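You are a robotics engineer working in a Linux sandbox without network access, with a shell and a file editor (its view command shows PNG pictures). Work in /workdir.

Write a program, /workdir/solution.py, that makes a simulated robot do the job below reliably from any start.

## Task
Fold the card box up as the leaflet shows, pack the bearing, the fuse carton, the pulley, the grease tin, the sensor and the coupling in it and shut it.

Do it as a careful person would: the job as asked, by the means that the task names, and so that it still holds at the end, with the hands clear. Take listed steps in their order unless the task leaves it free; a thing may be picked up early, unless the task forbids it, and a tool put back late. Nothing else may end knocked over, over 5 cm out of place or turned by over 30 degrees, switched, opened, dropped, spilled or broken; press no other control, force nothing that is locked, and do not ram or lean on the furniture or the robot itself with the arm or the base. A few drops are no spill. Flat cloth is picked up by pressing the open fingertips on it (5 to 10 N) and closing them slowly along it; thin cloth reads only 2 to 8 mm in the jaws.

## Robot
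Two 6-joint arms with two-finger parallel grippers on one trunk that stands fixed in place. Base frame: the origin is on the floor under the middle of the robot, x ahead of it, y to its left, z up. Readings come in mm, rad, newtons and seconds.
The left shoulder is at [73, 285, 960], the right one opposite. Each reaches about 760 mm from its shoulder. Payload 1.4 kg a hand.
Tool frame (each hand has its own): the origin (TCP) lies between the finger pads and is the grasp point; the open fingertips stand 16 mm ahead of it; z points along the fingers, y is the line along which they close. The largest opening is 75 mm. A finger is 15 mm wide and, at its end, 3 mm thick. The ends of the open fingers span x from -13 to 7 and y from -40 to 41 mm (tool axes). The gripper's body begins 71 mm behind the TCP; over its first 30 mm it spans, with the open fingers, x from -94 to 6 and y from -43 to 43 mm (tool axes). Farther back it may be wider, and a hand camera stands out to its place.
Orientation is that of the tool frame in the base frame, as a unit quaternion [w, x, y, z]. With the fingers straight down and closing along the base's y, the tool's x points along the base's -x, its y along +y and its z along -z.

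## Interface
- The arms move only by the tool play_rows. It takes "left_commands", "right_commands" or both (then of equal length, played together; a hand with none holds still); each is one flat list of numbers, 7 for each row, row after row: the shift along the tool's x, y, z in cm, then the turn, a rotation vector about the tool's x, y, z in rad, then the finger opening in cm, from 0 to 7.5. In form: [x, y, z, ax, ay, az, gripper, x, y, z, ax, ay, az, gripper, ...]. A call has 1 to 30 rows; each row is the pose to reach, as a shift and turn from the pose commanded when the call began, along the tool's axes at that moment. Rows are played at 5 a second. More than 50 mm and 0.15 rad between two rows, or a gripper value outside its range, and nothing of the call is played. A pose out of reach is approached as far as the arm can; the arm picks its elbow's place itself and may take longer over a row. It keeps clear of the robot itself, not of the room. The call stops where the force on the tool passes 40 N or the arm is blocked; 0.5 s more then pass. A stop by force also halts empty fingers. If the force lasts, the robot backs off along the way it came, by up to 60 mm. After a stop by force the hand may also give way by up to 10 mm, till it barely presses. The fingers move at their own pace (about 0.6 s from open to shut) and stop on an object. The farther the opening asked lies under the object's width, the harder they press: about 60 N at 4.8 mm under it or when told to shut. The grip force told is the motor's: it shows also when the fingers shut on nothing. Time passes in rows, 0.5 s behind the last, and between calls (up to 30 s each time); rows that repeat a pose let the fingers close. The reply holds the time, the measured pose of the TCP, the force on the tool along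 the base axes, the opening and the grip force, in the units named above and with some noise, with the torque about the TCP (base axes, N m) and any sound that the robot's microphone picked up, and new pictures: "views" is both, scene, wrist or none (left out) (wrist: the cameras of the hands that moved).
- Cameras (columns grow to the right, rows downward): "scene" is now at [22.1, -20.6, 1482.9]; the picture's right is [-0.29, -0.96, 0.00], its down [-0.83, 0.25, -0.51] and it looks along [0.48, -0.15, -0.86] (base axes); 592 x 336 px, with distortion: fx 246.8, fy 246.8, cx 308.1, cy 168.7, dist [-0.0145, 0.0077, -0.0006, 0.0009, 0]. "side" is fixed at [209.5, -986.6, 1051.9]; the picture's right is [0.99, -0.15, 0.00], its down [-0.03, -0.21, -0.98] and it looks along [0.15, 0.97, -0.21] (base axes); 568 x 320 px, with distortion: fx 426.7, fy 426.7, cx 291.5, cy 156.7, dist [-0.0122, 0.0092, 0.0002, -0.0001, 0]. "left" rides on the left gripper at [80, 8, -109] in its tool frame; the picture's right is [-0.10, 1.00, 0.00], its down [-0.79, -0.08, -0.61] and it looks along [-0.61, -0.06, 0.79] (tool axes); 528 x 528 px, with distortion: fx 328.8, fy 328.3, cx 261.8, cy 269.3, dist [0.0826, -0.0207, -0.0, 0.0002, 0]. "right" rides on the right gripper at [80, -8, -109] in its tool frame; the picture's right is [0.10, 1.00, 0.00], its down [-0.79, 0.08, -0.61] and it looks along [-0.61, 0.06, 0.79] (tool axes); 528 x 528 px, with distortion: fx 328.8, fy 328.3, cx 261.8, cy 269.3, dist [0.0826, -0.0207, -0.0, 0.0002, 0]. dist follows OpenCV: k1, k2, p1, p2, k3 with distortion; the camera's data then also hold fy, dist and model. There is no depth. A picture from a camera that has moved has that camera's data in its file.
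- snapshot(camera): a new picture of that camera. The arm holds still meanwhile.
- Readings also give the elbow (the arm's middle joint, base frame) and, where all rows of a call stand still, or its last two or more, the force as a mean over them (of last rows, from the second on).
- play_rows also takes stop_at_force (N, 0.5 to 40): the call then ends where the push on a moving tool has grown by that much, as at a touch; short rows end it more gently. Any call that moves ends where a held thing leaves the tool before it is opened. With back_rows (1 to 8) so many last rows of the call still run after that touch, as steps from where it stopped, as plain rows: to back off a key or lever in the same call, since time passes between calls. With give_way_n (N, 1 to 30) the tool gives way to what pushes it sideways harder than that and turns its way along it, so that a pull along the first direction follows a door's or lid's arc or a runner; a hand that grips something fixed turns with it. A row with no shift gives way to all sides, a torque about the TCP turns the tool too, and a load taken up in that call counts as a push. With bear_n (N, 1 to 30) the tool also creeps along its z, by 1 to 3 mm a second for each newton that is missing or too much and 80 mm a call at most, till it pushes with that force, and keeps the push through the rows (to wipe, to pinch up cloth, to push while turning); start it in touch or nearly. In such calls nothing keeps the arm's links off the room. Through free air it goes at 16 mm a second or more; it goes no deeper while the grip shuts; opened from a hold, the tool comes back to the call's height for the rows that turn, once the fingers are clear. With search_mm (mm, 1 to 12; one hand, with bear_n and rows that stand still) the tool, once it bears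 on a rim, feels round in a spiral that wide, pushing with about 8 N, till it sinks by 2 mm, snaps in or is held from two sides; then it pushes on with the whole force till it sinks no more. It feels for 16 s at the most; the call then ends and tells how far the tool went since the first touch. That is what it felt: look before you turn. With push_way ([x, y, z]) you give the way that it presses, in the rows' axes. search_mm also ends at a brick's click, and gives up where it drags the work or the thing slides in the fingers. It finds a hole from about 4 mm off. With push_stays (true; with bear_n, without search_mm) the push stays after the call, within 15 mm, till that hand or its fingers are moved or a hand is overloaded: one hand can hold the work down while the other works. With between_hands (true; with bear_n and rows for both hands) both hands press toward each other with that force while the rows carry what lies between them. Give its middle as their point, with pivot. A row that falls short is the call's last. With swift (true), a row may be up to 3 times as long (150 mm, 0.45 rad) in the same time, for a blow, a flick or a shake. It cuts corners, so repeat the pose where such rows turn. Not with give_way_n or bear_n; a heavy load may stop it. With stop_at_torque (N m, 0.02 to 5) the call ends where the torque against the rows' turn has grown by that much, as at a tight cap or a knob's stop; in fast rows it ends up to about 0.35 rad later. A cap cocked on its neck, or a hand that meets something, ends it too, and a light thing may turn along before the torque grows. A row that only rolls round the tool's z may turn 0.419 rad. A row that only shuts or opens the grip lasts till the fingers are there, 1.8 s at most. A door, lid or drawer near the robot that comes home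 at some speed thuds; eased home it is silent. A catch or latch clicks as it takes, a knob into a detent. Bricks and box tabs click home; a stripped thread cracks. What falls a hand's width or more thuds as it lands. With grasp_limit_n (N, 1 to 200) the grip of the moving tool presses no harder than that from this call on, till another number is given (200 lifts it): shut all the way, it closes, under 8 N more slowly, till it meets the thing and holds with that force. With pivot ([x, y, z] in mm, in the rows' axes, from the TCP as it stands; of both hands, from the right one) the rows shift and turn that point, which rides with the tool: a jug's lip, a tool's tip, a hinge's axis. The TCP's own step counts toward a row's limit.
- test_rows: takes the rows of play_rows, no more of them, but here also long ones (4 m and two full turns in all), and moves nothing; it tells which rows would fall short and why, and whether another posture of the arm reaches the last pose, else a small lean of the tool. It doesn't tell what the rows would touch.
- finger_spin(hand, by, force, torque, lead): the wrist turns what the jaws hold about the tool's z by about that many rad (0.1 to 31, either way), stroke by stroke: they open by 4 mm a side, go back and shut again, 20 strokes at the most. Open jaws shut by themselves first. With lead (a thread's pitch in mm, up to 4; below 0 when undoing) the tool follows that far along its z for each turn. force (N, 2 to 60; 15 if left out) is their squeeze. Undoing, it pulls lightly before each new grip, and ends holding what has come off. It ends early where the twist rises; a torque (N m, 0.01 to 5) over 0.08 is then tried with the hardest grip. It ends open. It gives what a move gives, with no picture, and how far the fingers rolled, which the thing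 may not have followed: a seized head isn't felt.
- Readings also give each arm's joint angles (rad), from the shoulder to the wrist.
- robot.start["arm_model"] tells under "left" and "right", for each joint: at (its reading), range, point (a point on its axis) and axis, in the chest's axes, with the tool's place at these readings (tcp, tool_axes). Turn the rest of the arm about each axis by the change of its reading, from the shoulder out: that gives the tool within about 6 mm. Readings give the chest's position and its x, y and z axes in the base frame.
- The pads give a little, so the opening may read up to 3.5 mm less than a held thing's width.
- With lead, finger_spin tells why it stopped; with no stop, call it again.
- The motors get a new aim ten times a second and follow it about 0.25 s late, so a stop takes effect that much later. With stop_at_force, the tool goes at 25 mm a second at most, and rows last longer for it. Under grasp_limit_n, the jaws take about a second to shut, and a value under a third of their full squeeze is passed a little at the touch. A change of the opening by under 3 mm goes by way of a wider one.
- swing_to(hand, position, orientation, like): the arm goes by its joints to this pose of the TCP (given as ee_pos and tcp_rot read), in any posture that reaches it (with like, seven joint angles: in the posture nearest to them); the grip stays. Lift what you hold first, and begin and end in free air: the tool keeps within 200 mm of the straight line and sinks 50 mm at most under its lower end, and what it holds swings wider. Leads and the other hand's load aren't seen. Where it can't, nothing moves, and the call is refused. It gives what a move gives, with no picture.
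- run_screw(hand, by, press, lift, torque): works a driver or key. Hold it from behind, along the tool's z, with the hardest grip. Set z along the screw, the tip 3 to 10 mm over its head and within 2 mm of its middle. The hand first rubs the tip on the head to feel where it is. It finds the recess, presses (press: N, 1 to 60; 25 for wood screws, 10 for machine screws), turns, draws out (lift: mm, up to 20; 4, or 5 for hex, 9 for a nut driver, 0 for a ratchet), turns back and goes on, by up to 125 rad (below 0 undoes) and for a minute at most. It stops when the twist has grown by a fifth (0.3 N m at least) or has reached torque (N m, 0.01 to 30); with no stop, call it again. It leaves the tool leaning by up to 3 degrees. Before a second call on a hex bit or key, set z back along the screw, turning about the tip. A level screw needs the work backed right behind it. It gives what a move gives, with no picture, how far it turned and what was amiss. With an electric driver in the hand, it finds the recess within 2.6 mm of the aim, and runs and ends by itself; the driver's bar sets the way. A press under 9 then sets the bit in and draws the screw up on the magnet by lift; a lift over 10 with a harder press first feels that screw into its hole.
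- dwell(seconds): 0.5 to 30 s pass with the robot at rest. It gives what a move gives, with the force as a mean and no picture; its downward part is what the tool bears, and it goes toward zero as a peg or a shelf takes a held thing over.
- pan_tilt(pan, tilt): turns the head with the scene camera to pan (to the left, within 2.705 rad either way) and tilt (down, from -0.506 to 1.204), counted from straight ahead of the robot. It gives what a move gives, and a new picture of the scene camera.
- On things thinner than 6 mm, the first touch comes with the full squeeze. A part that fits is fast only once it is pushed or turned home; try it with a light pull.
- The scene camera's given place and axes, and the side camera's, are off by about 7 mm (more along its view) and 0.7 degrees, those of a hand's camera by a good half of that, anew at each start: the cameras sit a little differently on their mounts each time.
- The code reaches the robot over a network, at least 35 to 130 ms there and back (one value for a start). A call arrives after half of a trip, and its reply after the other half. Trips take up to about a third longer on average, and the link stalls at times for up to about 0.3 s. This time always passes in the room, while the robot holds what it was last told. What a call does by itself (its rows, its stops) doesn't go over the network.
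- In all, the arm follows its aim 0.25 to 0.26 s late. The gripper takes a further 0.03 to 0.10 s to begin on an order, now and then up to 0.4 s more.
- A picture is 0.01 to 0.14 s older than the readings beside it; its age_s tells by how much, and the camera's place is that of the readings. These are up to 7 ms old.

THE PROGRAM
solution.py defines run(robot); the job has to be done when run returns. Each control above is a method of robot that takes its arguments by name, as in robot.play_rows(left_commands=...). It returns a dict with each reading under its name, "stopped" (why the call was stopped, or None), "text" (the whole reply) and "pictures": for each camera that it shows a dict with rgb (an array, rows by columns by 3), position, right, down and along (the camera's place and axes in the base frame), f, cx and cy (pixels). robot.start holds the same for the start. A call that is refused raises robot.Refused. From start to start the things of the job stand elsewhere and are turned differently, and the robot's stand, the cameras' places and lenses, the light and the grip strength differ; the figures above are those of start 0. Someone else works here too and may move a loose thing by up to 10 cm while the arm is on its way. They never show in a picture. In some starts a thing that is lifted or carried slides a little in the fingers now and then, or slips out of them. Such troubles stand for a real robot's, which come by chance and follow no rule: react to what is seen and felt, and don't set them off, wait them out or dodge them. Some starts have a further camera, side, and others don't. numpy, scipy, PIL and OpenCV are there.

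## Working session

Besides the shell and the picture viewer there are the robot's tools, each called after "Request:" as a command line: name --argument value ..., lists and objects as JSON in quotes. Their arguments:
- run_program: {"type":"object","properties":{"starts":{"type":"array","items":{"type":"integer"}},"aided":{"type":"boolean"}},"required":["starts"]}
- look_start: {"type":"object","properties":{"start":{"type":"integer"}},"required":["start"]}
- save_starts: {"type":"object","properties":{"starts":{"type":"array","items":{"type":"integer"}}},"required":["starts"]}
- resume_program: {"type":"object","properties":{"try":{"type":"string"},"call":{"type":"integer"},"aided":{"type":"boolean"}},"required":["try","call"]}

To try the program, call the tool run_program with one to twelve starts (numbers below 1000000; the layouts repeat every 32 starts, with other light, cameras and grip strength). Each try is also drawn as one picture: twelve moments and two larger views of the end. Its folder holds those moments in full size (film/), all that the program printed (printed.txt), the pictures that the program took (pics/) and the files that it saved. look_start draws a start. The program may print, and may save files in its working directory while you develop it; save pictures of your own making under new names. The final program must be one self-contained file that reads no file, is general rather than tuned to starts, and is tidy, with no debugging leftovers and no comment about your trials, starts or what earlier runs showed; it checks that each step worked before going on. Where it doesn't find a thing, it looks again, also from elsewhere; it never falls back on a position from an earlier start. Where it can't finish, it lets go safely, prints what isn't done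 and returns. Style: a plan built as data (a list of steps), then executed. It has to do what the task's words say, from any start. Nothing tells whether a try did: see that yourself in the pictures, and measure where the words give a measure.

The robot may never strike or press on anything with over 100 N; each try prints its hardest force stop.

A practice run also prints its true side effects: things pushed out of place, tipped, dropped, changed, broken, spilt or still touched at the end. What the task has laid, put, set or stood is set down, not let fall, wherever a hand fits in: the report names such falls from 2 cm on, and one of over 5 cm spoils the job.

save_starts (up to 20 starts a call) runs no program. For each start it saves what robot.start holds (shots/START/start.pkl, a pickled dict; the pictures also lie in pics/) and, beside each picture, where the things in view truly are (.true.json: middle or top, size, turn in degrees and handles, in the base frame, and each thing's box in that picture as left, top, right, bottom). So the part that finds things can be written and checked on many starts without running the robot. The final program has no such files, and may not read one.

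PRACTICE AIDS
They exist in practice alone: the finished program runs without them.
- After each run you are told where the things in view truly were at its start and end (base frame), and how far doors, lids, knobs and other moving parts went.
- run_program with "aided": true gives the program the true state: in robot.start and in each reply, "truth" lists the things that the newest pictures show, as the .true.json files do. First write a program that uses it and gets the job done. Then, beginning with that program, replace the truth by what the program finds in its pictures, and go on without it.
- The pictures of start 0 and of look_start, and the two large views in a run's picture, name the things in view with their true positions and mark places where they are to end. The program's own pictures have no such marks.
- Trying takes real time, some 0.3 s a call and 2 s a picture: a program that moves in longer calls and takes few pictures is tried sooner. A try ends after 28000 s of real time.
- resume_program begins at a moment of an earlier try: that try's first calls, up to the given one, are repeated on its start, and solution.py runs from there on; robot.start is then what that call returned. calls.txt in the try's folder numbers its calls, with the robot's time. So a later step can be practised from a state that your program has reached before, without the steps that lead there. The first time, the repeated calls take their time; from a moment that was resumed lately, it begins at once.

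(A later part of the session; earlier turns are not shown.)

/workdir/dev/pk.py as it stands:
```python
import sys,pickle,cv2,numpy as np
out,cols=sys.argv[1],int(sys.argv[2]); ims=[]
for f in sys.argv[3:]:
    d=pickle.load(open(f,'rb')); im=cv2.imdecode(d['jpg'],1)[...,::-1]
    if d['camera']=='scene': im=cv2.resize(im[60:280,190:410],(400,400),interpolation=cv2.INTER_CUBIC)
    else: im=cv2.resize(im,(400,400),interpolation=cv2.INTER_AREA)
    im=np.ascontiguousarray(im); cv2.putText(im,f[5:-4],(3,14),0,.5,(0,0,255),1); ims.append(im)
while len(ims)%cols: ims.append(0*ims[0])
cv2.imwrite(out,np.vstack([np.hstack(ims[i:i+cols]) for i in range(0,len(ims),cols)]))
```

```bash
cd /workdir; cat src/g_cell.py; cat dev/lg.sh; cat dev/redo.py
```

```text
class Cell:
    """The robot at its table: calls, motions, and what is clear of what."""

    def __init__(self, robot):
        self.robot, self.reply = robot, robot.start
        self.world = World({hand: Kinematics(robot.start, hand) for hand in HANDS})
        self.arms = {hand: Arm(hand, self.world, robot.start) for hand in HANDS}
        self.blocks = {}    # the tray and the leaflet, as prisms
        self.lying = {}     # sightings of the parts outside the box
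        self.packed = {}    # sightings of the parts inside it, in the box frame
        self.load = None    # the hand that carries a part
        self.heard = ''

    def call(self, name, **arguments):
        try:
            self.reply = getattr(self.robot, name)(**arguments)
        except self.robot.Refused as refusal:
            for arm in self.arms.values():
                arm.relax()
                arm.adrift = True
            raise Trouble(f'a call was refused: {refusal}')
        if 'time_s' in self.reply:
            for arm in self.arms.values():
                arm.read(self.reply)
        self.heard += ' '.join(line for line in self.reply['text'].splitlines() if line.startswith('heard'))
        return self.reply

    def wait(self, seconds):
        for left in np.arange(seconds, 0, -30):
            self.call('dwell', seconds=float(np.clip(left, .5, 30)))

    def to_base(self, p, R):
        Rb, tb = self.world.box()
        return p @ Rb.T + tb, Rb @ R

    def to_box(self, p, R):
        Rb, tb = self.world.box()
        return (p - tb) @ Rb, Rb.T @ R

    def at(self, hand):
        return self.to_box(*self.arms[hand].pose)

    def play(self, tracks, swift=False, **options):
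        """Play, for each hand, a list of (joint goal, joint push, opening); all lists equally long."""
        arms = [self.arms[hand] for hand in tracks]
        todo = [np.array([np.r_[arm.command(goal, push), grip] for arm, (goal, push, grip) in zip(arms, row)]) for row in zip(*tracks.values())]
        limits = (125, .39) if swift else (42, .13)
        if swift:
            options['swift'] = True
        for _ in range(40):
            rows = [np.array([np.r_[arm.told, arm.grip] for arm in arms])]
            for row in todo:
                n = max(arm.rows_needed(a[:6], b[:6], *limits) for arm, a, b in zip(arms, rows[-1], row))
                rows += list(np.linspace(rows[-1], row, n + 1)[1:])
            now, todo = np.array(rows[1:31]), rows[31:]
            reply = self.call('play_rows', **options, **{f'{arm.hand}_commands': arm.rows(now[:, i]) for i, arm in enumerate(arms)})
            if reply['stopped'] and 'held thing left' in reply['stopped'] and not self.load:
                todo = rows[int(re.search(r'row (\d+)', reply['text'])[1]):]
                for arm in self.arms.values():
                    arm.told = arm.q.copy()
            elif reply['stopped']:
                for arm in self.arms.values():
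                    arm.relax()
                raise Trouble(reply['stopped'])
            for arm in arms:
                arm.adrift |= 'out of reach' in reply['text']
            if not todo:
                break

    def move(self, ways, **options):
        """Lead the fingertips in straight lines through waypoints, given for each hand."""
        tracks = {hand: [] for hand in ways}
        last = {hand: (*self.arms[hand].aimed, self.arms[hand].push, self.arms[hand].grip) for hand in ways}
        for row in zip(*ways.values()):
            new, n = {}, 1
            for hand, way in zip(ways, row):
                arm, (p0, R0, push0, grip0) = self.arms[hand], last[hand]
                p, R = self.to_base(way.p, way.R)
                push = arm.bend(arm.joints(p, R)[0], self.world.box()[0] @ way.force)
                new[hand] = p, R, push, way.grip
                n = max(n, np.linalg.norm(p - p0) / way.pace, np.linalg.norm(rotvec(R0.T @ R)) / .11,
                        np.abs(push - push0).max() / .07, abs(way.grip - grip0) / 25)
            for t, hand in product(np.linspace(0, 1, int(np.ceil(n)) + 1)[1:], ways):
                (p0, R0, push0, grip0), (p, R, push, grip) = last[hand], new[hand]
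                q, margin = self.arms[hand].joints(p0 + t * (p - p0), R0 @ turn(t * rotvec(R0.T @ R)))
                if margin < 0:
                    raise NoWay(f'the {hand} hand cannot reach')
                tracks[hand].append((q, push0 + t * (push - push0), grip0 + t * (grip - grip0)))
            last = new
        self.play(tracks, **options)

    def settle(self, hand):
        """Make good what an arm in free air falls short of its goal."""
        arm = self.arms[hand]
        for _ in range(2):
            if arm.lag(arm.q, arm.goal - arm.q) > 2:
                arm.trim = arm.trim + .8 * np.clip(arm.goal - arm.q, -.03, .03)
                self.play({hand: [(arm.goal - PLAY * arm.lead / FRICTION, arm.push, arm.grip)]})

    def parts(self):
        """Sightings of all parts in the base frame."""
        return {**self.lying, **{name: Sighting(seen.score, self.to_base(seen.foot, rz(0))[0], seen.yaw + self.world.pose[2]) for name, seen in self.packed.items()}}

    def room(self, balls, spared=0):
        """Clearance of an arm's spheres from the table, the robot's slab and, but for the first few, the things about."""
        upper = balls[..., 2 * len(FINGER):-4, :]
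        return np.min([(upper[..., 2] - upper[..., 3]).min(-1) - TABLE, self.things_room(balls[..., spared:, :]), plate_gap(balls)], 0)

    def things_room(self, balls):
        """Clearance of spheres from the tray, the leaflet and the parts that lie about."""
        parts = [[*seen.foot, PARTS[name].length / 2 + 8] for name, seen in self.lying.items()]
        return np.min([gap(balls, np.array([NOTHING, *parts])), *(prism_gap(balls, planes) for planes in self.blocks.values())], 0)

    def card_room(self, balls, folds={}, touching=()):
        """Clearance of an arm's spheres from the card; the fingers may touch the panels named."""
        Rb, tb = self.world.box()
        return card_gap(placed(balls[..., :-4, :], -tb @ Rb, Rb.T), {**self.world.angles(), **folds}, touching, 2 * len(FINGER))

    def solve(self, hand, ways):
        """Joint goals and pushes for each waypoint of many candidates, and the strain on the arm (inf: no go)."""
        arm, Rb = self.arms[hand], self.world.box()[0]
        p, R, force = (np.array([part + 0 * like for part in parts]) for parts, like in zip(
            zip(*[(way.p, way.R, way.force) for way in ways]), (ways[0].R[..., 0], ways[0].R, ways[0].R[..., 0])))
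        q, margin = arm.joints(*self.to_base(p, R))
        push = arm.bend(q, force @ Rb.T)
        margin = np.minimum(margin, arm.kin.inverse(*arm.kin.forward(q + push))[1] + .04).min(0)
        lag = arm.lag(q, push).max(0)
        return q, push, np.where((margin > .06) & (lag < LAG), np.maximum(.06 / np.abs(margin), lag / 90), np.inf)

    def clear(self, hand, ways, q, push, touching, margin=3.):
        """Which of many candidates keep clear of the room and the card at every waypoint."""
        alive = np.arange(q.shape[1])
        for i in np.argsort(np.arange(len(ways)) % 4, kind='stable'):
            balls = self.arms[hand].body(q[i, alive], ways[i].grip)
            alive = alive[(self.room(balls) > 8) & (ways[i].folds is None or self.card_room(balls, ways[i].folds, touching) > margin)]
            if len(alive):
                alive = alive[plate_gap(body(self.arms[hand].kin, q[i, alive] + push[i, alive], ways[i].grip)) > 6]
            if not len(alive):
                break
        return np.isin(np.arange(q.shape[1]), alive)

    def route(self, hand, target, grip, load):
        """Joint angles that lead an arm through free air to the target ones."""
        arm, other = self.arms[hand], self.arms[OTHER[hand]].body()

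        def clearance(q):
            balls = arm.body(q, grip if load is None else arm.width + 10)
            if load is not None:
                balls = np.concatenate([placed(load, arm.true(q)[0] - 8 * EZ, np.eye(3)), balls], -2)
            low = (balls[..., :-4, 2] - balls[..., :-4, 3]).min(-1) - TABLE
            return vec(self.room(balls), self.card_room(balls) - 2, gap(balls, other) - 5, low, plate_gap(body(arm.kin, q, grip)))

        def lifted(q, height, back):
            p, R = arm.true(q)
            p = vec(*p[:2], max(p[2], TABLE + height)) + back * unit((arm.kin.foot - p) * [1, 1, 0] + 300 * arm.kin.side * EY)
            for tilt in range(0, 60, 10):
                q, margin = arm.joints(p, turn(np.radians(tilt) * unit(np.cross(p - arm.kin.foot, EZ))) @ R)
                if margin > .05:
                    break
            return np.clip(q, low, high)

        def leg(i, j):
            a, b = stops[i], stops[j]
            track = np.linspace(a, b, max(arm.rows_needed(a, b, 18, .1), int(np.abs(b - a).max() / .1)) + 1)[1:]
            ramp = 2.5 * col(np.maximum(np.arange(len(track)) - 1, 0))
            return list(track) if (clearance(track) > np.minimum(12, np.minimum(spare[i] + ramp, spare[j] + ramp[::-1]))).all() else None

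        low, high = arm.kin.limits.T + [vec(.1, .1, .6, .1, .1, .05), -vec(.1, .1, .15, .1, .1, .05)]
        stops = np.array([arm.goal, target, self.parked(hand)] + [
            lifted(q, height, back) for q in (arm.goal, target) for back in (0, 80) for height in (90, 160, 260)])
        for spread in (.12, .25, .4, .4):
            spare, legs = clearance(stops) - 2, {}
            lengths = cdist(stops * SWEEP, stops * SWEEP) + .3
            lengths[:, 2:][:, spare[2:].min(1) < 6] = 0
            for _ in range(60):
                distance, before = dijkstra(lengths, indices=0, return_predecessors=True)
                if np.isinf(distance[1]):
                    break
                path = [1]
                while path[0]:
                    path.insert(0, before[path[0]])
                for pair in zip(path, path[1:]):
                    legs[pair] = legs.get(pair) or leg(*pair)
                    if not legs[pair]:
                        lengths[pair] = 0
                        break
                else:
                    return sum((legs[pair] for pair in zip(path, path[1:])), [])
            near = stops[[0, 0, 0, 1, 1, 1, *range(2, 15)] * 2]
            stops = np.vstack([stops[:15], np.clip(near + self.world.random.normal(size=near.shape) * spread / SWEEP, low, high)])
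        raise NoWay(f'no free way for the {hand} hand')

    def travel(self, hand, target, grip, load=None):
        """Go through free air, quickly but with a soft start and stop."""
        arm = self.arms[hand]
        track = np.array([arm.goal, *self.route(hand, target, grip, load)])
        t = np.linspace(0, 1, int(np.ceil(len(track) / (2.4 if load is None else 1.4))) + 2)[1:]
        places = (t - .12 * np.sin(2 * np.pi * t)) * (len(track) - 1)
        goals = np.array([np.interp(places, np.arange(len(track)), joint) for joint in track.T]).T
        arm.trim = np.zeros(6)
        closing = [arm.goal] * 3 if grip < arm.grip - 5 else []
        self.play({hand: [(q, np.zeros(6), grip) for q in (*closing, *goals)]}, swift=True)
        if arm.adrift:
            (p, R), like = arm.kin.forward(arm.told), np.insert(arm.told, 2, 0)
            with suppress(self.robot.Refused):
                self.robot.swing_to(hand=hand, position=p.tolist(), orientation=np.roll(Rotation.from_matrix(R).as_quat(), 1).tolist(), like=like.tolist())
                arm.adrift = False
            self.wait(.5)

    def joints(self, hand, way):
        return self.arms[hand].joints(*self.to_base(way.p, way.R))[0]

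    def reach(self, hand, way):
        self.travel(hand, self.joints(hand, way), way.grip)

    def parked(self, hand):
        side = self.arms[hand].kin.side
        return self.arms[hand].joints(vec(200, 510 * side, 1000), rz(55 * side) @ DOWN)[0]

    def park(self, *hands):
        for hand in hands:
            if np.abs(self.arms[hand].goal - self.parked(hand)).max() > .05:
                self.travel(hand, self.parked(hand), self.arms[hand].grip)

    def stretch(self, hand, wall, poses):
        """How far an arm must reach to pinch a wall, for each of some box poses; the hand can lean along the wall."""
        crease, R = Crease(wall, {}), rz(poses[:, 2])
        out = poses[:, :2] + (R @ crease.origin - self.world.kin[hand].foot)[:, :2]
        return np.linalg.norm(out, axis=1) - 130 * np.square(dot(unit(out), (R @ crease.along)[:, :2]))

    def slides(self, walls):
        """For a lattice of box poses: how far the box must slide to each round the other things, and the pose before it.

        It can be turned only where one of its standing walls is within reach."""
        (x, y, yaw), turning = self.world.pose, bool(walls)
        axes = x + 15. * np.arange((290 - x) // 15, (545 - x) // 15), y + 15. * np.arange((-70 - y) // 15, (340 - y) // 15), yaw + np.arange(0, 360 if turning else 1, 7.5)
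        poses, index = np.transpose(grid(*axes)), np.arange(np.prod([len(axis) for axis in axes])).reshape([len(axis) for axis in axes])
        R, t = panel_arrays(self.world.angles())
        points = (apply(R[EDGE_PANEL], EDGE_POINT) + t[EDGE_PANEL])[~EDGE_CREASE][::5]
        room = np.empty(len(poses))
        for some in index.reshape(-1, index.shape[2]).T:
            balls = placed(np.c_[points, 0 * points[:, 0]], vec(*poses[some, :2].T, TABLE), rz(poses[some[0], 2]))
            beneath = np.interp(balls[..., 0].min(-1), (30, 60, 200), (0, 8, 40))
            room[some] = np.min([self.things_room(balls), block_gaps(balls[..., :3], *PLATE).min(-1), beneath], 0)
        start = np.abs(poses - (x, y, yaw)).sum(1).argmin()
        toll = np.where(room > min(6, room[start] - 1), 1 + np.square(np.maximum(30 - room, 0) / 8), np.inf)
        if walls:
            stretch = np.min([self.stretch(hand, wall, poses) for hand in HANDS for wall in walls], 0)
            toll[stretch > max(520, stretch[start])] = np.inf
        links = []
        for step in product((-1, 0, 1), repeat=3):
            ahead = np.roll(index, step, (0, 1, 2)).ravel()
            some = np.flatnonzero((abs(poses[ahead, :2] - poses[:, :2]) < 16).all(1) & np.isfinite(toll[ahead]))
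            if any(step) and (turning or not step[2]):
                links.append([15 * np.linalg.norm(step) * toll[ahead[some]], some, ahead[some]])
        lengths, *ends = np.hstack(links)
        return poses, room, *dijkstra(coo_matrix((lengths, np.int64(ends)), (len(poses),) * 2), indices=start, return_predecessors=True)
#!/bin/bash
# compact log of a run: dev/lg.sh run_prefix [from pattern] [to pattern]
cd /workdir; for d in $(ls -d runs/${1:-$(ls runs | tail -1 | cut -c1-3)}*); do echo "--- $d"; awk -v a="${2:-.}" -v b="${3:-NEVERMATCH}" '$0~a{p=1} p&&$0~b{exit} p' $d/log.txt | grep -v "settle\|glance\|station\| table at\|^calibrated" | python3 -c "
import sys,re
for l in sys.stdin:
    l=l.rstrip()
    l=re.sub(r'(side_[rl]|ear_..):(8[1-9]|9[0-3])(\((8[1-9]|9[0-3])\))?(?![\d(])','',l)
    l=re.sub(r'front:(89|90|91) |top:8[1-4] |inner:9[5-8] ','',l) if 'roll' not in l and 'rock' not in l else l
    l=re.sub(r' 74[12] ',' ',l); l=re.sub(r'the commanded pose is now the measured one|\(the readings are from after the stop\)|lying 6 packed 0| cpu \d+','',l)
    l=re.sub(r'(hold \[[^]]*\]) \[[^]]*\] \[[^]]*\]',r'\1',l)
    if l.startswith('  ') and '${BOX:-0}'=='0': l=re.sub(r' box \[.*','',l)
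    print(re.sub(' +',' ',l)[:${W:-150}])
"; tail -3 $d/printed.txt | cut -c1-200; done; date
"""offline: replay one step from a state with a robot that follows its commands. usage: exec, then redo(state, step)"""
import os; os.environ['DRY']='1'
exec(open('/workdir/dev/lib.py').read())
os.makedirs('/tmp/redo',exist_ok=True)
def log(*a): VERB and print(*a)
VERB=False
class Fake:
    start=dict(time_s=0); t=0; hook=None; Refused=KeyboardInterrupt
    def reply(self):
        r=dict(time_s=self.t,text='time_s',stopped=None,truth=[])
        for h,a in self.cell.arms.items():
            q=np.zeros(7); q[a.kin.JOINTS]=a.goal
            r.update({h+'_joint angles':q,h+'_ee_pos':a.kin.forward(a.goal)[0],h+'_grip_width':max(a.grip,2),h+'_wrist_force':np.zeros(3)})
        return r
    def __getattr__(self,n): return lambda **kw: self.reply()
def setup(state):
    r=Fake(); c,l,f,p,plan=make(r,'/workdir/runs/'+state); r.cell=c; l.glance=lambda hand: c.call('snapshot'); return c,l,f,p,plan
def redo(state,what,before=None):
    c,l,f,p,plan=setup(state); s=[s for s in plan if s.what==what][0]; f.homes=s.homes
    if before: before(c,l,f,p)
    try: s.action(); f.let_go()
    except Trouble as e: print('##',e)
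    return c,l,f,p
```

```bash
cd /workdir; W=230 BOX=1 dev/lg.sh 077_start81 "STEP put the tray" | head -40; grep -n "STEP\|##" runs/077_start81/log.txt | tail -22 | cut -c1-200; cat runs/077_start81/printed.txt | tail -20; sed -n 640,660p runs/077_start81/calls.txt | cut -c1-250
```

```text
--- runs/077_start81
FAILED could not put the tray back 680 1716.5
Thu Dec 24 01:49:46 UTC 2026
14:## lift the right side: the box had to be slid to a better place
69:## fold the back right ear in: the box had to be slid to a better place
88:## fold the front right ear in: the box had to be slid to a better place
154:## roll the front wall over the ears: the box had to be slid to a better place
200:## bend the right wing: the box had to be slid to a better place
221:## bend the left wing: the box had to be slid to a better place
242:## bend the tuck: the box had to be slid to a better place
262:## pack the bearing: the box had to be slid to a better place
321:## put the tray back: the box had to be slid to a better place
329:## put the tray back: stopped in row 9 (right hand): the force on the tool passed its limit at 40 N (the readings are from after the stop); the commanded pose is now the measured one
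FAILED could not put the tray back 680 1716.5
640 1639.7 s play_rows
641 1639.8 s snapshot
642 1643.1 s play_rows
643 1645.7 s play_rows
644 1648.3 s play_rows
645 1651.6 s play_rows
646 1651.7 s snapshot
647 1655.5 s play_rows
648 1656.3 s play_rows
649 1657.1 s play_rows
650 1659.9 s play_rows
651 1662.8 s play_rows
652 1662.8 s snapshot
653 1666.1 s play_rows
654 1666.8 s play_rows
655 1667.6 s play_rows
656 1671.0 s play_rows
657 1673.2 s play_rows
658 1676.1 s play_rows
659 1676.2 s snapshot
660 1679.4 s play_rows
```

```bash
cd /workdir; cat dev/x_dev.py; tail -30 runs/077_start81/log.txt | cut -c1-260
```

```text
import pickle, os, sys, time, glob
from PIL import Image
np.set_printoptions(precision=1, suppress=True, linewidth=200)
TRUTH = {'side_r': 'right side', 'side_l': 'left side', 'ear_fr': 'right front ear', 'ear_fl': 'left front ear', 'ear_br': 'right back ear', 'ear_bl': 'left back ear', 'front': 'front wall', 'top': 'wall top', 'inner': 'inner wall', 'back': 'back wall', 'lid': 'lid', 'wing_r': 'right lid wing', 'wing_l': 'left lid wing', 'tuck': 'lid flap'}
SHORT = {'card box ' + v: k for k, v in TRUTH.items()}
LOG = []
def log(*a):
    with open('log.txt', 'a') as f: f.write(' '.join(map(str, a)) + '\n')
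def ints(v): return '[' + ' '.join(str(int(round(a))) for a in v) + ']'


class Dev(Cell):
    calls = 0; time = 0; truth = []; known = {}; box = None

    def call(self, name, **kw):
        r = super().call(name, **kw); self.calls += 1
        if r.get('stopped'):
            for h, a in self.arms.items():
                (p0, R0), (p1, R1) = a.kin.forward(a.q), a.kin.forward(a.told)
                log('   lag', h, ints(p1 - p0), round(np.linalg.norm(p1 - p0)), round(np.linalg.norm(rotvec(R0.T @ R1)), 2), ints((a.told - a.q) * 1000), ints(a.force), len(kw.get(h + '_commands', [])) // 7)
        extra = [l for l in r['text'].split('\n') if not l.startswith(('time_s', 'left_', 'right_', 'chest', 'head pan', 'taken', 'stops so')) and 'joints allow' not in l]
        if extra: log('   !!', self.calls, str(extra)[:200])
        self.truth = r.get('truth', [])
        self.known = {**self.known, **{SHORT[t['name']]: t['now'] for t in self.truth if t['name'] in SHORT}}
        for t in self.truth:
            if t['name'] == 'card box': self.box = [*t['centre'], t['yaw'], t['tilt']]
        if 'time_s' in r: self.time = r['time_s']
        return r

    def settle(self, hand):
        a = self.arms[hand]; e = a.q - a.goal; d = lambda: a.kin.forward(a.q)[0] - a.kin.forward(a.goal)[0]; d0 = d()
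        super().settle(hand); log('   settle', hand, ints(e * 1000), ints(a.lead * 1000), d0, d())

    def told(self, folds=None):
        now = {SHORT[t['name']]: t['now'] for t in self.truth if t['name'] in SHORT}
        return ' '.join(f'{k}:{v:.0f}' for k, v in now.items() if abs(v) > 1.5 and k not in self.world.locked and (not folds or k in folds)) + (f' box {ints(self.box)}' if self.box else '')


class DevLookout(Lookout):
    def picture(self, camera):
        pic = super().picture(camera); c = self.cell; d = c.reply['pictures'][camera]
        if not os.environ.get('DRY'):
            pickle.dump(dict(camera=camera, data={k: v for k, v in d.items() if k != 'rgb'}, jpg=cv2.imencode('.png', d['rgb'])[1], slack=pic.slack, truth=c.truth, x=self.world.x.copy(), P=np.float32(self.world.P), locked=self.world.locked,
                q={h: a.q.copy() for h, a in c.arms.items()}, width={h: a.width for h, a in c.arms.items()}, kin={h: self.world.kin[h].__dict__ for h in HANDS}), open(f'p{c.calls:03d}_{camera}.pkl', 'wb'))
        return pic

    def glance(self, hand):
        p = self.world.pose
        try: super().glance(hand)
        finally: log('   glance', self.cell.calls, hand, self.world.pose - p)

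    def survey(self, folds=()):
        c = self.cell; c.known = {}; super().survey(folds); A = self.world.angles()
        log(f'SURVEY {c.calls} t {c.time:.0f} cpu {time.process_time():.0f}', ints(self.world.pose), c.box and self.world.pose - np.array(c.box)[[0, 1, 3]], ' '.join(f'{k}:{v:.0f}' + (f'({c.known[k]:.0f})' if k in c.known else '') for k, v in A.items() if k not in self.world.locked and (abs(v) > 3 or abs(c.known.get(k, 0)) > 3)), 'lying', len(c.lying), 'packed', len(c.packed))
        if not os.environ.get('DRY'):
            keep = dict(calls=c.calls, world={k: v for k, v in self.world.__dict__.items() if k != 'kin'}, kin={h: self.world.kin[h].__dict__ for h in HANDS}, blocks=c.blocks, tray=tuple(self.tray), leaflet=self.leaflet and tuple(self.leaflet), home=c.packer.home, counted=self.counted,
                        lying={k: tuple(v) for k, v in c.lying.items()}, packed={k: tuple(v) for k, v in c.packed.items()}, arms={h: {k: v for k, v in a.__dict__.items() if k not in ('world', 'kin')} for h, a in c.arms.items()})
            pickle.dump(keep, open(f'state_{c.calls}.pkl', 'wb'))


def felt(c, hand):
    a = c.arms[hand]; J = a.kin.levers(a.q)
    return c.world.box()[0].T @ np.linalg.lstsq(J / STIFFNESS[:, None] / FRICTION[:, None], (a.told - a.q - a.lead - a.trim) / FRICTION, rcond=None)[0]


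class DevFolder(Folder):
    def note(self, what, way):
        c = self.cell; log(f'  {c.calls} {what} at', ints(c.at(self.hand)[0]), 'err', ints(self.error(way)), 'felt', ints(felt(c, self.hand)), f'w {c.arms[self.hand].width:.1f}', *(('hold', ints(c.at(self.holder)[0] - self.holding.p)) if self.holder else ()), c.told())

    def engage(self, hand, choice, hold, first):
        w = pick(first, choice)
        log(f'> {self.cell.calls} {hand} p', ints(w.p), 'z', ints(w.R[:, 2] * 100), 'x', ints(w.R[:, 0] * 100), *(('hold', ints(hold.p), ints(hold.R[:, 2] * 100), ints(hold.R[:, 0] * 100), round(hold.force[2])) if hold else ()))
        super().engage(hand, choice, hold, first)

    def station(self, judge, fair=2.6):
        def spy():
            v = judge(); tried.append(f'{ints(self.world.pose)}{v[0]:.1f}'); return v
        tried = []; t = time.process_time()
        try: return super().station(spy, fair)
        finally: log('  station', *tried[:12], len(tried), f'{time.process_time() - t:.1f}s')


class DevPacker(Packer):
    def note(self, what, hand, way):
        c = self.cell; log(f'  {c.calls} {what} {hand} at', ints(c.at(hand)[0]), 'err', ints(c.at(hand)[0] - way.p), 'z', ints(way.R[:, 2] * 100), f'w {c.arms[hand].width:.1f}')


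def make(robot, path=None):
    if not path: c = Dev(robot)
    else:
        d = pickle.load(open(path, 'rb')); c = Dev.__new__(Dev); c.robot = robot; c.reply = robot.start; c.heard = ''; c.load = None; kin = {}
        for h in HANDS: kin[h] = Kinematics.__new__(Kinematics); kin[h].__dict__.update(d['kin'][h])
        c.world = World(kin); c.world.__dict__.update(d['world']); c.calls = d['calls']; c.arms = {}; c.blocks = d['blocks']
        c.lying, c.packed = ({k: Sighting(*v) for k, v in d[n].items()} for n in ('lying', 'packed'))
        for h in HANDS:
            a = c.arms[h] = Arm.__new__(Arm); a.__dict__.update({'adrift': False, **d['arms'][h]}); a.world = c.world; a.kin = kin[h]
            if robot.start['time_s'] > 0:
                q = a.q.copy(); a.read(robot.start)
                if np.abs(q - a.q).max() > .004: print('REPLAY DIFFERS', h, (a.q - q) * 1000); a.relax()
    l = DevLookout(c); f = DevFolder(c, l); p = DevPacker(c, l, f)
    c.packer = p
    if path: l.tray = Sighting(*d['tray']); l.leaflet = d.get('leaflet') and Sighting(*d['leaflet']); p.home = d.get('home'); l.counted = d.get('counted', 0)
    def noted(step):
        def action():
            log('==', step.what)
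            try: step.action()
            except (ValueError, IndexError): import traceback; log('#### BUG', traceback.format_exc()); raise
        return step._replace(action=action)
    return c, l, f, p, [noted(s) for s in build_plan(c, l, f, p)]


def job(robot, path=None, upto=None, start=None):
    c, l, f, p, plan = make(robot, path)
    global print
    say = print
    def print(*a): log('##', *a)
    if upto: plan = plan[:[s.what for s in plan].index(upto) + 1]
    if start: plan = plan[[s.what for s in plan].index(start):]
    try:
        if not path:
            patiently(l.get_bearings, f); patiently(l.calibrate, f); log('calibrated', c.calls, c.time, {k: ints(v.foot) for k, v in c.lying.items()}, l.tray, l.leaflet); patiently(l.survey, f)
        execute(plan, c, l, f); say('DONE', c.calls, c.time)
    except Trouble as e:
        say('FAILED', e, c.calls, c.time); log('FAILED', e)
    finally:
        print = say


def stepwise(f):
    c = f.cell
    def work(*ways):
        for w in ways:
            Folder.work(f, w); a = c.arms[f.hand]; P, R = c.at(f.hand); y = R[:, 1] * np.sign(R[1, 1] + 1e-9) * a.width / 2
            f.note(f'tips {ints((P - y)[1:])}{ints((P + y)[1:])} lag {a.lag(a.q, a.told - a.q):.0f} want {ints(w.folds.values())}', w)
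    f.work = work
SURVEY 646 t 1652 cpu 301 [403 160 -38] [2.9 2.  0.1] side_r:92 side_l:83(90) ear_fr:83 ear_fl:82 ear_br:86 ear_bl:85(86) front:90 top:106 inner:83 back:38 wing_r:95 wing_l:86(95) tuck:68(67) lying 0 packed 6
== put the tray back
  station [403 160 -38]0.0 1 0.0s
   settle right [-5 -19 15 4 0 4] [4 13 8 -9 -9 9] [-3.3 -1.5  3.5] [-2.8 -0.1 -2.3]
   lag left [-4 -2 1] 4 0.03 [-22 -7 2 11 -23 -4] [-1 -1 0] 0
   lag right [2 4 -12] 12 0.01 [8 39 -11 -25 -5 0] [-1 -1 -1] 11
   !! 650 ['stopped in row 9 (right hand): the force on the tool passed its limit at 40 N (the readings are from after the stop); the commanded pose is now the measured one']
## put the tray back: stopped in row 9 (right hand): the force on the tool passed its limit at 40 N (the readings are from after the stop); the commanded pose is now the measured one
SURVEY 652 t 1663 cpu 302 [403 160 -38] [ 2.9  1.9 -0. ] side_r:92 side_l:83(90) ear_fr:83 ear_fl:82 ear_br:86 ear_bl:85(86) front:91 top:106 inner:83 back:38 wing_r:95 wing_l:86(95) tuck:68(67) lying 0 packed 6
== put the tray back
  station [403 160 -38]0.0 1 0.0s
   settle right [-1 -2 7 -17 -13 -3] [4 13 8 -9 -9 9] [ 1.8  1.7 -0.5] [ 0.2  1.3 -2.1]
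  656 rim right at [259 -326 1] err [-4 -1 -3] z [0 0 -100] w 0.0
SURVEY 659 t 1676 cpu 302 [403 160 -38] [ 2.9  1.9 -0.1] side_r:92 side_l:84(90) ear_fr:83 ear_fl:82 ear_br:85 ear_bl:85(86) front:92 top:107 inner:83 back:38 wing_r:95 wing_l:85(95) tuck:68(67) lying 0 packed 6
== put the tray back
  station [403 160 -38]0.0 1 0.0s
   settle right [-2 2 3 -16 -12 -4] [4 13 8 -9 -9 9] [ 2.2  1.  -1.3] [-0.   1.2 -1.1]
  663 rim right at [260 -326 1] err [-3 0 -3] z [0 0 -100] w 0.0
SURVEY 666 t 1690 cpu 303 [403 160 -38] [ 2.8  1.9 -0.1] side_r:92 side_l:84(90) ear_fr:83 ear_fl:81 ear_br:85 ear_bl:85(86) front:93 top:107 inner:83 back:37 wing_r:95 wing_l:85(95) tuck:68(67) lying 0 packed 6
== put the tray back
  station [403 160 -38]0.0 1 0.0s
   settle right [0 -2 7 -17 -12 6] [4 13 8 -9 -9 9] [ 1.8  1.9 -0.8] [-0.7  1.1 -2. ]
  670 rim right at [261 -326 1] err [-2 -1 -3] z [0 0 -100] w 0.0
SURVEY 673 t 1703 cpu 303 [403 160 -38] [ 2.7  1.8 -0.1] side_r:92 side_l:84(90) ear_fr:84 ear_fl:81 ear_br:85 ear_bl:84(86) front:94 top:107 inner:83 back:37 wing_r:95 wing_l:85(95) tuck:69(67) lying 0 packed 6
== put the tray back
  station [403 160 -38]0.0 1 0.0s
   settle right [1 4 -1 -11 -11 1] [4 13 8 -9 -9 9] [ 2.3  2.1 -1. ] [-2.2  1.3 -3. ]
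  677 rim right at [264 -324 2] err [0 1 -2] z [0 0 -100] w 0.0
SURVEY 680 t 1716 cpu 304 [403 160 -38] [ 2.6  1.6 -0.1] side_r:92 side_l:84(90) ear_fr:84 ear_fl:81 ear_br:85 ear_bl:84(86) front:95 top:107 inner:83 back:37 wing_r:95 wing_l:85(95) tuck:69(67) lying 0 packed 6
FAILED could not put the tray back
```

```bash
cd /workdir; ls runs/077_start81 | head -30; ls runs/077_start81/film; ls runs/077_start81/p6[45]*; grep -n -B3 -A8 "rim " runs/077_start81/log.txt | sed -n 1,50p | cut -c1-200; python3 dev/pk.py /tmp/a.png 2 runs/077_start81/p646*.pkl runs/077_start81/p652*.pkl
```

```text
calls.txt
film
film.png
log.txt
p004_scene.pkl
p006_left.pkl
p008_left.pkl
p010_left.pkl
p012_left.pkl
p014_left.pkl
p016_left.pkl
p018_left.pkl
p020_left.pkl
p022_left.pkl
p025_right.pkl
p027_right.pkl
p029_right.pkl
p031_right.pkl
p033_right.pkl
p035_right.pkl
p037_right.pkl
p039_right.pkl
p041_right.pkl
p043_scene.pkl
p045_scene.pkl
p052_scene.pkl
p054_left.pkl
p058_scene.pkl
p060_left.pkl
p063_right.pkl
00_0s.png
01_90s.png
02_186s.png
03_419s.png
04_657s.png
05_877s.png
06_1129s.png
07_1353s.png
08_1524s.png
09_1632s.png
10_1676s.png
11_1717s.png
runs/077_start81/p641_left.pkl
runs/077_start81/p646_scene.pkl
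runs/077_start81/p652_scene.pkl
runs/077_start81/p659_scene.pkl
2-SURVEY 45 t 70 cpu 17 [463 242 -78] [ 1.8  2.1 -0.4]  lying 6 packed 0
3-== draw the tray aside
4-   settle right [0 -1 0 0 -7 4] [4 13 -8 -9 -9 9] [-0.1  1.4  0.8] [-0.1  1.4  0.8]
5:  47 rim right at [329 -55 4] err [-2 -2 0] z [0 0 -100] w 2.4
6-  49 tray right at [479 -157 4] err [0 -2 0] z [0 0 -100] w 2.4
7-SURVEY 52 t 90 cpu 18 [463 242 -78] [ 2.   2.2 -0.4]  lying 6 packed 0
8-== lift the right side
9-> 52 left p [0 0 63] z [0 0 -100] x [-17 -98 0]
10-   settle left [-2 -10 13 -8 -7 3] [4 13 -8 -9 -9 9] [-0.9 -0.4  1. ] [-0.9 -0.4  1. ]
11-   glance 54 left [ 0.1 -0.2  0.1]
12-  55 slid at [128 -112 2] err [-1 6 -1] felt [0 -1 -12] w 65.9  box [389 122 741 -77 0]
13-  station [463 242 -78]inf [418 92 -78]2.4 [418 137 -78]3.7 [373 92 -78]1.9 4 5.2s
--
331-== put the tray back
332-  station [403 160 -38]0.0 1 0.0s
333-   settle right [-1 -2 7 -17 -13 -3] [4 13 8 -9 -9 9] [ 1.8  1.7 -0.5] [ 0.2  1.3 -2.1]
334:  656 rim right at [259 -326 1] err [-4 -1 -3] z [0 0 -100] w 0.0
335-SURVEY 659 t 1676 cpu 302 [403 160 -38] [ 2.9  1.9 -0.1] side_r:92 side_l:84(90) ear_fr:83 ear_fl:82 ear_br:85 ear_bl:85(86) front:92 top:107 inner:83 back:38 wing_r:95 wing_l:85(95) tuck:68(67) l
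336-== put the tray back
337-  station [403 160 -38]0.0 1 0.0s
338-   settle right [-2 2 3 -16 -12 -4] [4 13 8 -9 -9 9] [ 2.2  1.  -1.3] [-0.   1.2 -1.1]
339:  663 rim right at [260 -326 1] err [-3 0 -3] z [0 0 -100] w 0.0
340-SURVEY 666 t 1690 cpu 303 [403 160 -38] [ 2.8  1.9 -0.1] side_r:92 side_l:84(90) ear_fr:83 ear_fl:81 ear_br:85 ear_bl:85(86) front:93 top:107 inner:83 back:37 wing_r:95 wing_l:85(95) tuck:68(67) l
341-== put the tray back
342-  station [403 160 -38]0.0 1 0.0s
343-   settle right [0 -2 7 -17 -12 6] [4 13 8 -9 -9 9] [ 1.8  1.9 -0.8] [-0.7  1.1 -2. ]
344:  670 rim right at [261 -326 1] err [-2 -1 -3] z [0 0 -100] w 0.0
345-SURVEY 673 t 1703 cpu 303 [403 160 -38] [ 2.7  1.8 -0.1] side_r:92 side_l:84(90) ear_fr:84 ear_fl:81 ear_br:85 ear_bl:84(86) front:94 top:107 inner:83 back:37 wing_r:95 wing_l:85(95) tuck:69(67) l
346-== put the tray back
347-  station [403 160 -38]0.0 1 0.0s
348-   settle right [1 4 -1 -11 -11 1] [4 13 8 -9 -9 9] [ 2.3  2.1 -1. ] [-2.2  1.3 -3. ]
349:  677 rim right at [264 -324 2] err [0 1 -2] z [0 0 -100] w 0.0
350-SURVEY 680 t 1716 cpu 304 [403 160 -38] [ 2.6  1.6 -0.1] side_r:92 side_l:84(90) ear_fr:84 ear_fl:81 ear_br:85 ear_bl:84(86) front:95 top:107 inner:83 back:37 wing_r:95 wing_l:85(95) tuck:69(67) l
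351-FAILED could not put the tray back
```

```bash
cd /workdir; cat src/f_move.py; cat src/h_look.py
```

```text
# ---------------------------------------------------------------------------------------------
# Moving the arms
# ---------------------------------------------------------------------------------------------
FRICTION = vec(.004, .013, .008, .009, .009, .009)   # how far each joint trails its command (rad)
STIFFNESS = vec(80, 80, 80, 10, 10, 10) * 1000       # N mm / rad
SWEEP = vec(1, 1, .8, .5, .5, .3)                    # how much room each joint's turn takes
LAG = 138.                                           # mm between command and tool at which the arm counts as blocked
Way = namedtuple('Way', 'p R grip force folds pace', defaults=(np.zeros(3), {}, 25.))
Way.__doc__ = """A waypoint in the box frame: fingertips, tool axes, opening, force to exert, folds by then, mm a row."""


def pick(way, i):
    """Some of the candidates that a waypoint holds side by side."""
    one = lambda a, rank: a[i] if a.ndim > rank else a
    return way._replace(p=one(way.p, 1), R=one(way.R, 2), force=one(way.force, 1))


class Arm:
    """What one arm was told and where it got to. Poses are those of the fingertips, as they truly lie."""

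    def __init__(self, hand, world, reading):
        self.hand, self.world, self.kin = hand, world, world.kin[hand]
        self.read(reading)
        self.told = self.q.copy()       # the commanded joint angles
        self.goal = self.q.copy()       # the joint angles that the command is meant to bring about
        self.lead = np.zeros(6)         # the part of the command that overcomes friction
        self.push = np.zeros(6)         # the part that overcomes a load
        self.trim = np.zeros(6)         # the part that makes good what was left over
        self.grip = self.width
        self.adrift = False             # whether the robot may have cut a command short

    def read(self, reading):
        get = lambda name: reading[f'{self.hand}_{name}']
        q = np.array(get('joint angles'), float)[self.kin.JOINTS]
        J = self.kin.levers(q, np.zeros(3))
        self.q = q + J @ np.linalg.solve(J.T @ J + 1e4 * np.eye(3), get('ee_pos') - self.kin.forward(q)[0])
        self.width, self.force = float(get('grip_width')), np.array(get('wrist_force'), float)

    @property
    def slack(self):
        return np.tanh((self.told - self.q) / .004)

    def true(self, q, slack=0.0):
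        p, R = self.world.tool(self.hand, q, slack)
        return p + R @ TIP, R

    @property
    def pose(self):
        return self.true(self.q, self.slack)

    @property
    def aimed(self):
        return self.true(self.goal, self.lead / FRICTION)

    def joints(self, p, R):
        """Motor angles that put the fingertips at a pose, and their margin to the joints' ends."""
        t, Q = self.world.stand(self.hand)
        q, margin = self.kin.inverse((p - R @ TIP - t) @ Q, Q.T @ R)
        motor = q - self.world.bias(self.hand, q - self.world.x[OFFSET[self.hand]])
        return motor, np.minimum(margin + .05, self.kin.margin(motor))

    def bend(self, q, force):
        """How far the joints give when the fingertips exert a force."""
        return apply(self.kin.levers(q), force) / STIFFNESS

    def lag(self, q, push):
        """How far the command lies from the tool under a push."""
        return np.linalg.norm(self.kin.forward(q + push)[0] - self.kin.forward(q)[0], axis=-1) + 1e-6

    @property
    def borne(self):
        """The share of the force asked for that the fingertips meet with."""
        now, asked = (push @ self.kin.levers(self.q) for push in (self.told - self.q - self.lead - self.trim, self.push))
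        return now @ asked / (asked @ asked)

    def body(self, q=None, grip=None):
        q = self.goal if q is None else q
        return placed(body(self.kin, q + self.world.bias(self.hand, q), self.grip if grip is None else grip), *self.world.stand(self.hand))

    def command(self, goal, push):
        """The joint command for the next goal, each joint led by its friction."""
        self.lead = np.clip(self.lead + 12 * (goal + PLAY * self.lead / FRICTION - self.goal), -FRICTION, FRICTION)
        self.goal, self.push = goal + PLAY * self.lead / FRICTION, push
        return np.clip(self.goal + self.lead + self.trim + push, self.kin.limits[:, 0] + .01, self.kin.limits[:, 1] - .01)

    def rows_needed(self, a, b, shift, angle):
        (p0, R0), (p1, R1) = self.kin.forward(a), self.kin.forward(b)
        return int(max(1, np.ceil(np.linalg.norm(p1 - p0) / shift), np.ceil(np.linalg.norm(rotvec(R0.T @ R1)) / angle)))

    def rows(self, commands):
        """Rows for play_rows from joint commands, each with the opening as its seventh number."""
        p0, R0 = self.kin.forward(self.told)
        out = []
        for command in commands:
            p, R = self.kin.forward(command[:6])
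            out += [*(R0.T @ (p - p0) / 10), *rotvec(R0.T @ R), np.clip(command[6] / 10, 0, 7.5)]
        self.told, self.grip = commands[-1][:6], commands[-1][6]
        return [float(v) for v in out]

    def relax(self):
        """Take the measured pose for the commanded one."""
        self.told, self.goal, (self.lead, self.push, self.trim) = self.q.copy(), self.q.copy(), np.zeros((3, 6))


# ---------------------------------------------------------------------------------------------
# Looking
# ---------------------------------------------------------------------------------------------
CAMERA = vec(80, 0, -109)   # a hand camera's place, tool frame
GAZE = 12.7                 # degrees from the fingers to the middle of the part of its picture that the hand leaves free


class Moved(Trouble):
    """Something is not where it was seen last."""


class Lookout:
    def __init__(self, cell):
        self.cell, self.world = cell, cell.world
        self.tray = self.leaflet = None
        self.counted = 0    # the parts that were seen together in the box

    def picture(self, camera):
        """A picture taken with the camera at rest."""
        arm = self.cell.arms.get(camera)
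        for _ in range(3):
            before = arm and arm.q
            data = self.cell.call('snapshot', camera=camera)['pictures'][camera]
            if not arm or arm.lag(before, arm.q - before) < 1:
                break
            self.cell.wait(.5)
        return Picture(camera, data, self.cell.arms)

    def viewpoints(self, hand, targets):
        """Places from which a hand's camera looks at one of some points (box frame): joint angles, camera place and tool axes."""
        cell, arm = self.cell, self.cell.arms[hand]
        which, azimuth, slope, roll = grid(range(len(targets)), range(0, 360, 30), (8, 28, 48), range(0, 360, 30))
        ray = -vec(cos(azimuth) * sin(slope), sin(azimuth) * sin(slope), cos(slope))
        R, eye = aim(ray, rz(roll) @ EX) @ ry(GAZE), np.array(targets)[which.astype(int)] - 275 * ray
        q, margin = arm.joints(*cell.to_base(eye + R @ (TIP - CAMERA), R))
        good = self.world.random.permutation(np.flatnonzero(margin > .15))[:130]
        balls = arm.body(q[good], 75)
        good = good[np.min([cell.room(balls), cell.card_room(balls), gap(balls, cell.arms[OTHER[hand]].body()) - 15], 0) > 35]
        return q[good], eye[good], R[good]

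    def insight(self, eye, R):
        """How the edges that a hand's camera would see shift with the box's place and folds."""
        angles = self.world.angles()
        edges = contours(eye, angles)
        x, y, z = ((edges.p - eye) @ R @ ry(-GAZE)).T
        gain = edges.across * col((abs(x) < .3 * z) * (abs(y) < .65 * z) * 200 / np.maximum(z, 200) / (1 + edges.on_card))
        return np.c_[gain[:, :2], np.cross(edges.p, gain)[:, 2], fold_slopes(edges, gain, angles)]

    def go_and_look(self, hand, choices):
        """A picture from the first of some joint angles that the hand can get to."""
        for q in choices[:4]:
            try:
                self.cell.travel(hand, q, 75.)
                return [self.picture(hand)]
            except Trouble:
                continue
        return []

    def inspect(self, hand, folds):
        """A picture from where a hand's camera tells most about the box's place and some folds."""
        angles, state = self.world.angles(), slice(PLACE.start, ANGLE.stop)
        targets = [vec(0, 0, 25), *(on_panel(fold, angles, *np.mean(PANELS[fold][3], 0)) for fold in folds[:2])]
        q, eye, R = self.viewpoints(hand, targets)
        known, wanted = np.linalg.inv(self.world.P[state, state]), [0, 1, 2, *(3 + FOLDS.index(fold) for fold in 2 * list(folds))]
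        doubts = [np.log(np.diag(np.linalg.inv(known + J.T @ J / 4))[wanted]).sum() for J in map(self.insight, eye[:50], R)]
        return self.go_and_look(hand, q[np.argsort(doubts + np.abs(q[:50] - self.cell.arms[hand].goal).max(1) / 2)])

    def find_box(self, pic):
        """Fit the box to a picture of the head camera, searching the table for it if need be."""
        world, x, P = self.world, self.world.x.copy(), self.world.P.copy()
        best = (*world.fit(pic), world.x, world.P)
        if best[0] < 60 or best[1] < .72:
            lids = [dict(back=back, lid=lid) for back, lid in ((40, 15), (55, 30), (65, 50), (90, 50)) if world.angles(x)['back'] > 20]
            options = []
            for lid in ({}, *lids):
                world.x, world.P = x.copy(), P
                world.assume(**lid)
                options.append((world.locate(pic, np.arange(-180, 180, 4.)) / (1.1 if lid else 1), world.x, lid))
            _, world.x, lid = max(options, key=lambda option: option[0])
            world.doubt(10, .7, **dict.fromkeys(lid, 8))
            world.locate(pic, world.pose[2] + np.arange(-6, 7, 2.))
            best = max(best, (*world.fit(pic), world.x, world.P), key=lambda fit: fit[0] * (fit[1] - .4))
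        count, share, world.x, world.P = best
        return count >= 60 and share > .55

    def overview(self):
        """A picture of the head camera, with the arms out of the way, to which the box has been fitted."""
        for _ in range(3):
            self.cell.park(*HANDS)
            scene = self.picture('scene')
            if self.find_box(scene):
                return scene
            self.cell.wait(3)
        raise Trouble('the box is not to be seen on the table')

    def set_down(self, point):
        """The point of the box's base, the tray or the table that lies under a point."""
        foot = vec(*point[:2], TABLE)
        if (abs(self.cell.to_box(foot, rz(0))[0][:2]) < (90, 76)).all():
            return foot + CARD * EZ
        return foot + TRAY_FLOOR * EZ * (not self.tray or (abs((foot - self.tray.foot) @ rz(self.tray.yaw))[:2] < TRAY_SIZE / 2).all())

    def record(self, name, seen, laid=False):
        """Note a part as packed if it was laid into the box and is still there, and else as lying about."""
        cell, foot = self.cell, self.cell.to_box(seen.foot, rz(0))[0]
        cell.lying.pop(name, None)
        cell.packed.pop(name, None)
        if laid and (abs(foot[:2]) < (78, 62)).all():
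            cell.packed[name] = Sighting(seen.score, foot, seen.yaw - self.world.pose[2])
        else:
            cell.lying[name] = seen

    def spot(self, pic, name, near, reach):
        """A sighting of a part within reach of a place; None if there is none, or if it looks more like another part."""
        seen = find_part(self.world, pic, name, near, reach)
        if seen.score > .25 and reach > 30:
            seen = find_part(self.world, pic, name, self.set_down(seen.foot), 15)
        rivals = (find_part(self.world, pic, other, seen.foot, 6).score for other in PARTS if other != name)
        return seen if seen.score > .85 or seen.score > .4 and seen.score > max(rivals) else None

    def sight(self, hand, name, last):
        """Where a hand that hovers over a part sees it."""
        pic = self.picture(hand)
        seen = self.spot(pic, name, last.foot, 25) or self.spot(pic, name, last.foot, 130)
        if not seen:
            raise Moved(f'the {name} is not where it should be')
        return seen

    def search(self, name):
        """Look over the table with the hands for a part that the head does not see."""
        cell = self.cell
        for place in [cell.world.box()[1], *(vec(x, y, TABLE) for y in (-150, -350, 50, 250, -520) for x in (480, 280))]:
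            hand = HANDS[int(place[1] < 150)]
            q, _, R = self.viewpoints(hand, [cell.to_box(place, rz(0))[0]])
            for pic in self.go_and_look(hand, q[np.argsort(R[:, 2, 2])]):
                cell.park(hand)
                if seen := self.spot(pic, name, self.set_down(place), 190):
                    return self.record(name, seen)
        raise Trouble(f'the {name} is not to be found')

    def count(self):
        """Look into the box, and strike off the packed parts that neither hand sees there."""
        cell, missing = self.cell, dict(self.cell.packed)
        for hand in HANDS[::-1]:
            q, eye, _ = self.viewpoints(hand, [vec(0, 5, 10)])
            for pic in self.go_and_look(hand, q[np.argsort(-eye[:, 2])]):
                cell.park(hand)
                for name in list(missing):
                    if seen := self.spot(pic, name, cell.parts()[name].foot, 25):
                        self.record(name, seen, laid=True)
                        del missing[name]
            if not missing:
                break
        for name in missing:
            del cell.packed[name]
        self.counted = len(cell.packed)

    def take_stock(self, scene):
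        """Find the leaflet, the parts outside the box, and the tray."""
        cell, leaflet = self.cell, find_leaflet(self.world, scene, self.leaflet)
        if leaflet.score > (.75 * self.leaflet.score if self.leaflet else .25):
            self.leaflet, cell.blocks['leaflet'] = leaflet, leaflet_block(leaflet)
        for name in PARTS:
            if name not in cell.packed:
                last = cell.lying.get(name)
                seen = last and self.spot(scene, name, last.foot, 15) or self.spot(scene, name, vec(450, -100, TABLE + TRAY_FLOOR), 520)
                if seen:
                    self.record(name, seen)
        if self.tray or cell.lying:
            tray = find_tray(self.world, scene, self.tray.foot if self.tray else np.median([seen.foot for seen in cell.lying.values()], 0))
            if tray.score > .5 or not self.tray:
                self.tray = tray
            cell.blocks['tray'] = prism(self.tray.foot + rim(*TRAY_SIZE) @ rz(self.tray.yaw).T, 2, TABLE + TRAY_RIM, self.tray.yaw)

    def get_bearings(self):
        """Find everything on the table, before anything is touched."""
        cell, world = self.cell, self.world
        cell.park(*HANDS)
        cell.call('pan_tilt', pan=0., tilt=1.05)
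        world.pose = 400, 100, -90
        self.take_stock(self.overview())

    def calibrate(self, count=9):
        """Learn each arm's true geometry from its views of the flat blank, in postures that differ as much as they can."""
        cell, world = self.cell, self.world
        for hand in HANDS:
            q, eye, R = map(np.concatenate, zip(*(self.viewpoints(hand, [vec(x, y, 0) for x in (-90, 90)]) for y in (-110, 20, 190))))
            q = q[[np.abs(self.insight(*view)[:, :2]).sum() > 45 for view in zip(eye, R)]]
            stops = [q[np.abs(q - np.median(q, 0)).sum(1).argmin()]]
            while len(stops) < count:
                stops.append(q[cdist(q * [2, 2, 2, 1.5, 1.5, 1], np.array(stops) * [2, 2, 2, 1.5, 1.5, 1]).min(1).argmax()])
            pictures = []
            while stops:
                stops.sort(key=lambda stop: np.abs(stop - cell.arms[hand].goal).max())
                pictures += self.go_and_look(hand, [stops.pop(0)])
            cell.park(hand)
            world.fit_fingers(pictures)
            for pic in pictures:
                self.learn(pic)
        world.fit(self.picture('scene'))
        world.forget(RIG, np.full(RIG.stop, 1e-6))

    def learn(self, pic):
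        """Fit a picture; if it does not fit, try again as though the box had been moved, or else leave it out."""
        world, x, P = self.world, self.world.x.copy(), self.world.P.copy()
        for shift in (0, 45):
            if shift:
                world.forget(PLACE, [shift, shift, .15])
            count, share = world.fit(pic)
            if count > 25 and share > .8:
                return True
            world.x, world.P = x.copy(), P.copy()
        return False

    def survey(self, folds=()):
        """Measure the box's place and folds from the head and from both hands; some folds may have changed by much."""
        world = self.world
        doubt = lambda shift, spread=2.5: world.doubt(shift, spread, **dict.fromkeys(folds, 7))
        doubt(10, .7)
        before, pictures = world.pose, [self.overview()]
        self.take_stock(pictures[0])
        if not folds and (abs(world.pose - before) < 4).all() and not world.misfits(pictures):
            return
        if 'lid' in folds:
            world.match_lid(pictures)
        for fold in folds[:2]:
            world.scan(pictures, fold)
        doubt(4)
        for hand in HANDS:
            pictures += self.inspect(hand, folds)
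            self.cell.park(hand)
            world.fit(pictures[-1])
        if 'lid' in folds:
            world.match_lid(pictures)
        for suspects in (folds, ()):
            folds = [fold for fold in FOLDS if fold in (*suspects, *world.misfits(pictures))]
            for fold in folds:
                world.scan(pictures, fold)
            if folds:
                doubt(3)
                for pic in pictures[::-1]:
                    world.fit(pic)
        if not world.locked and all(abs(world.angles()[fold] - ROLLED[fold]) < 13 for fold in ('front', 'top', 'inner')):
            world.assume(**ROLLED)
            world.locked = list(ROLLED)

    def glance(self, hand):
        """Check from a hand that hovers over the box that it is still in its place, and measure that place anew."""
        world, before = self.world, self.world.pose
        for camera in (hand, 'scene'):
            x = world.x.copy()
            world.doubt(3, 1)
            count, share = world.fit(self.picture(camera))
            if count > 20 and share > .7 and (abs(world.pose - before) < (10, 10, 4)).all():
                return
            world.x = x
        if count > 20:
            raise Moved('the box is not where it was')
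```

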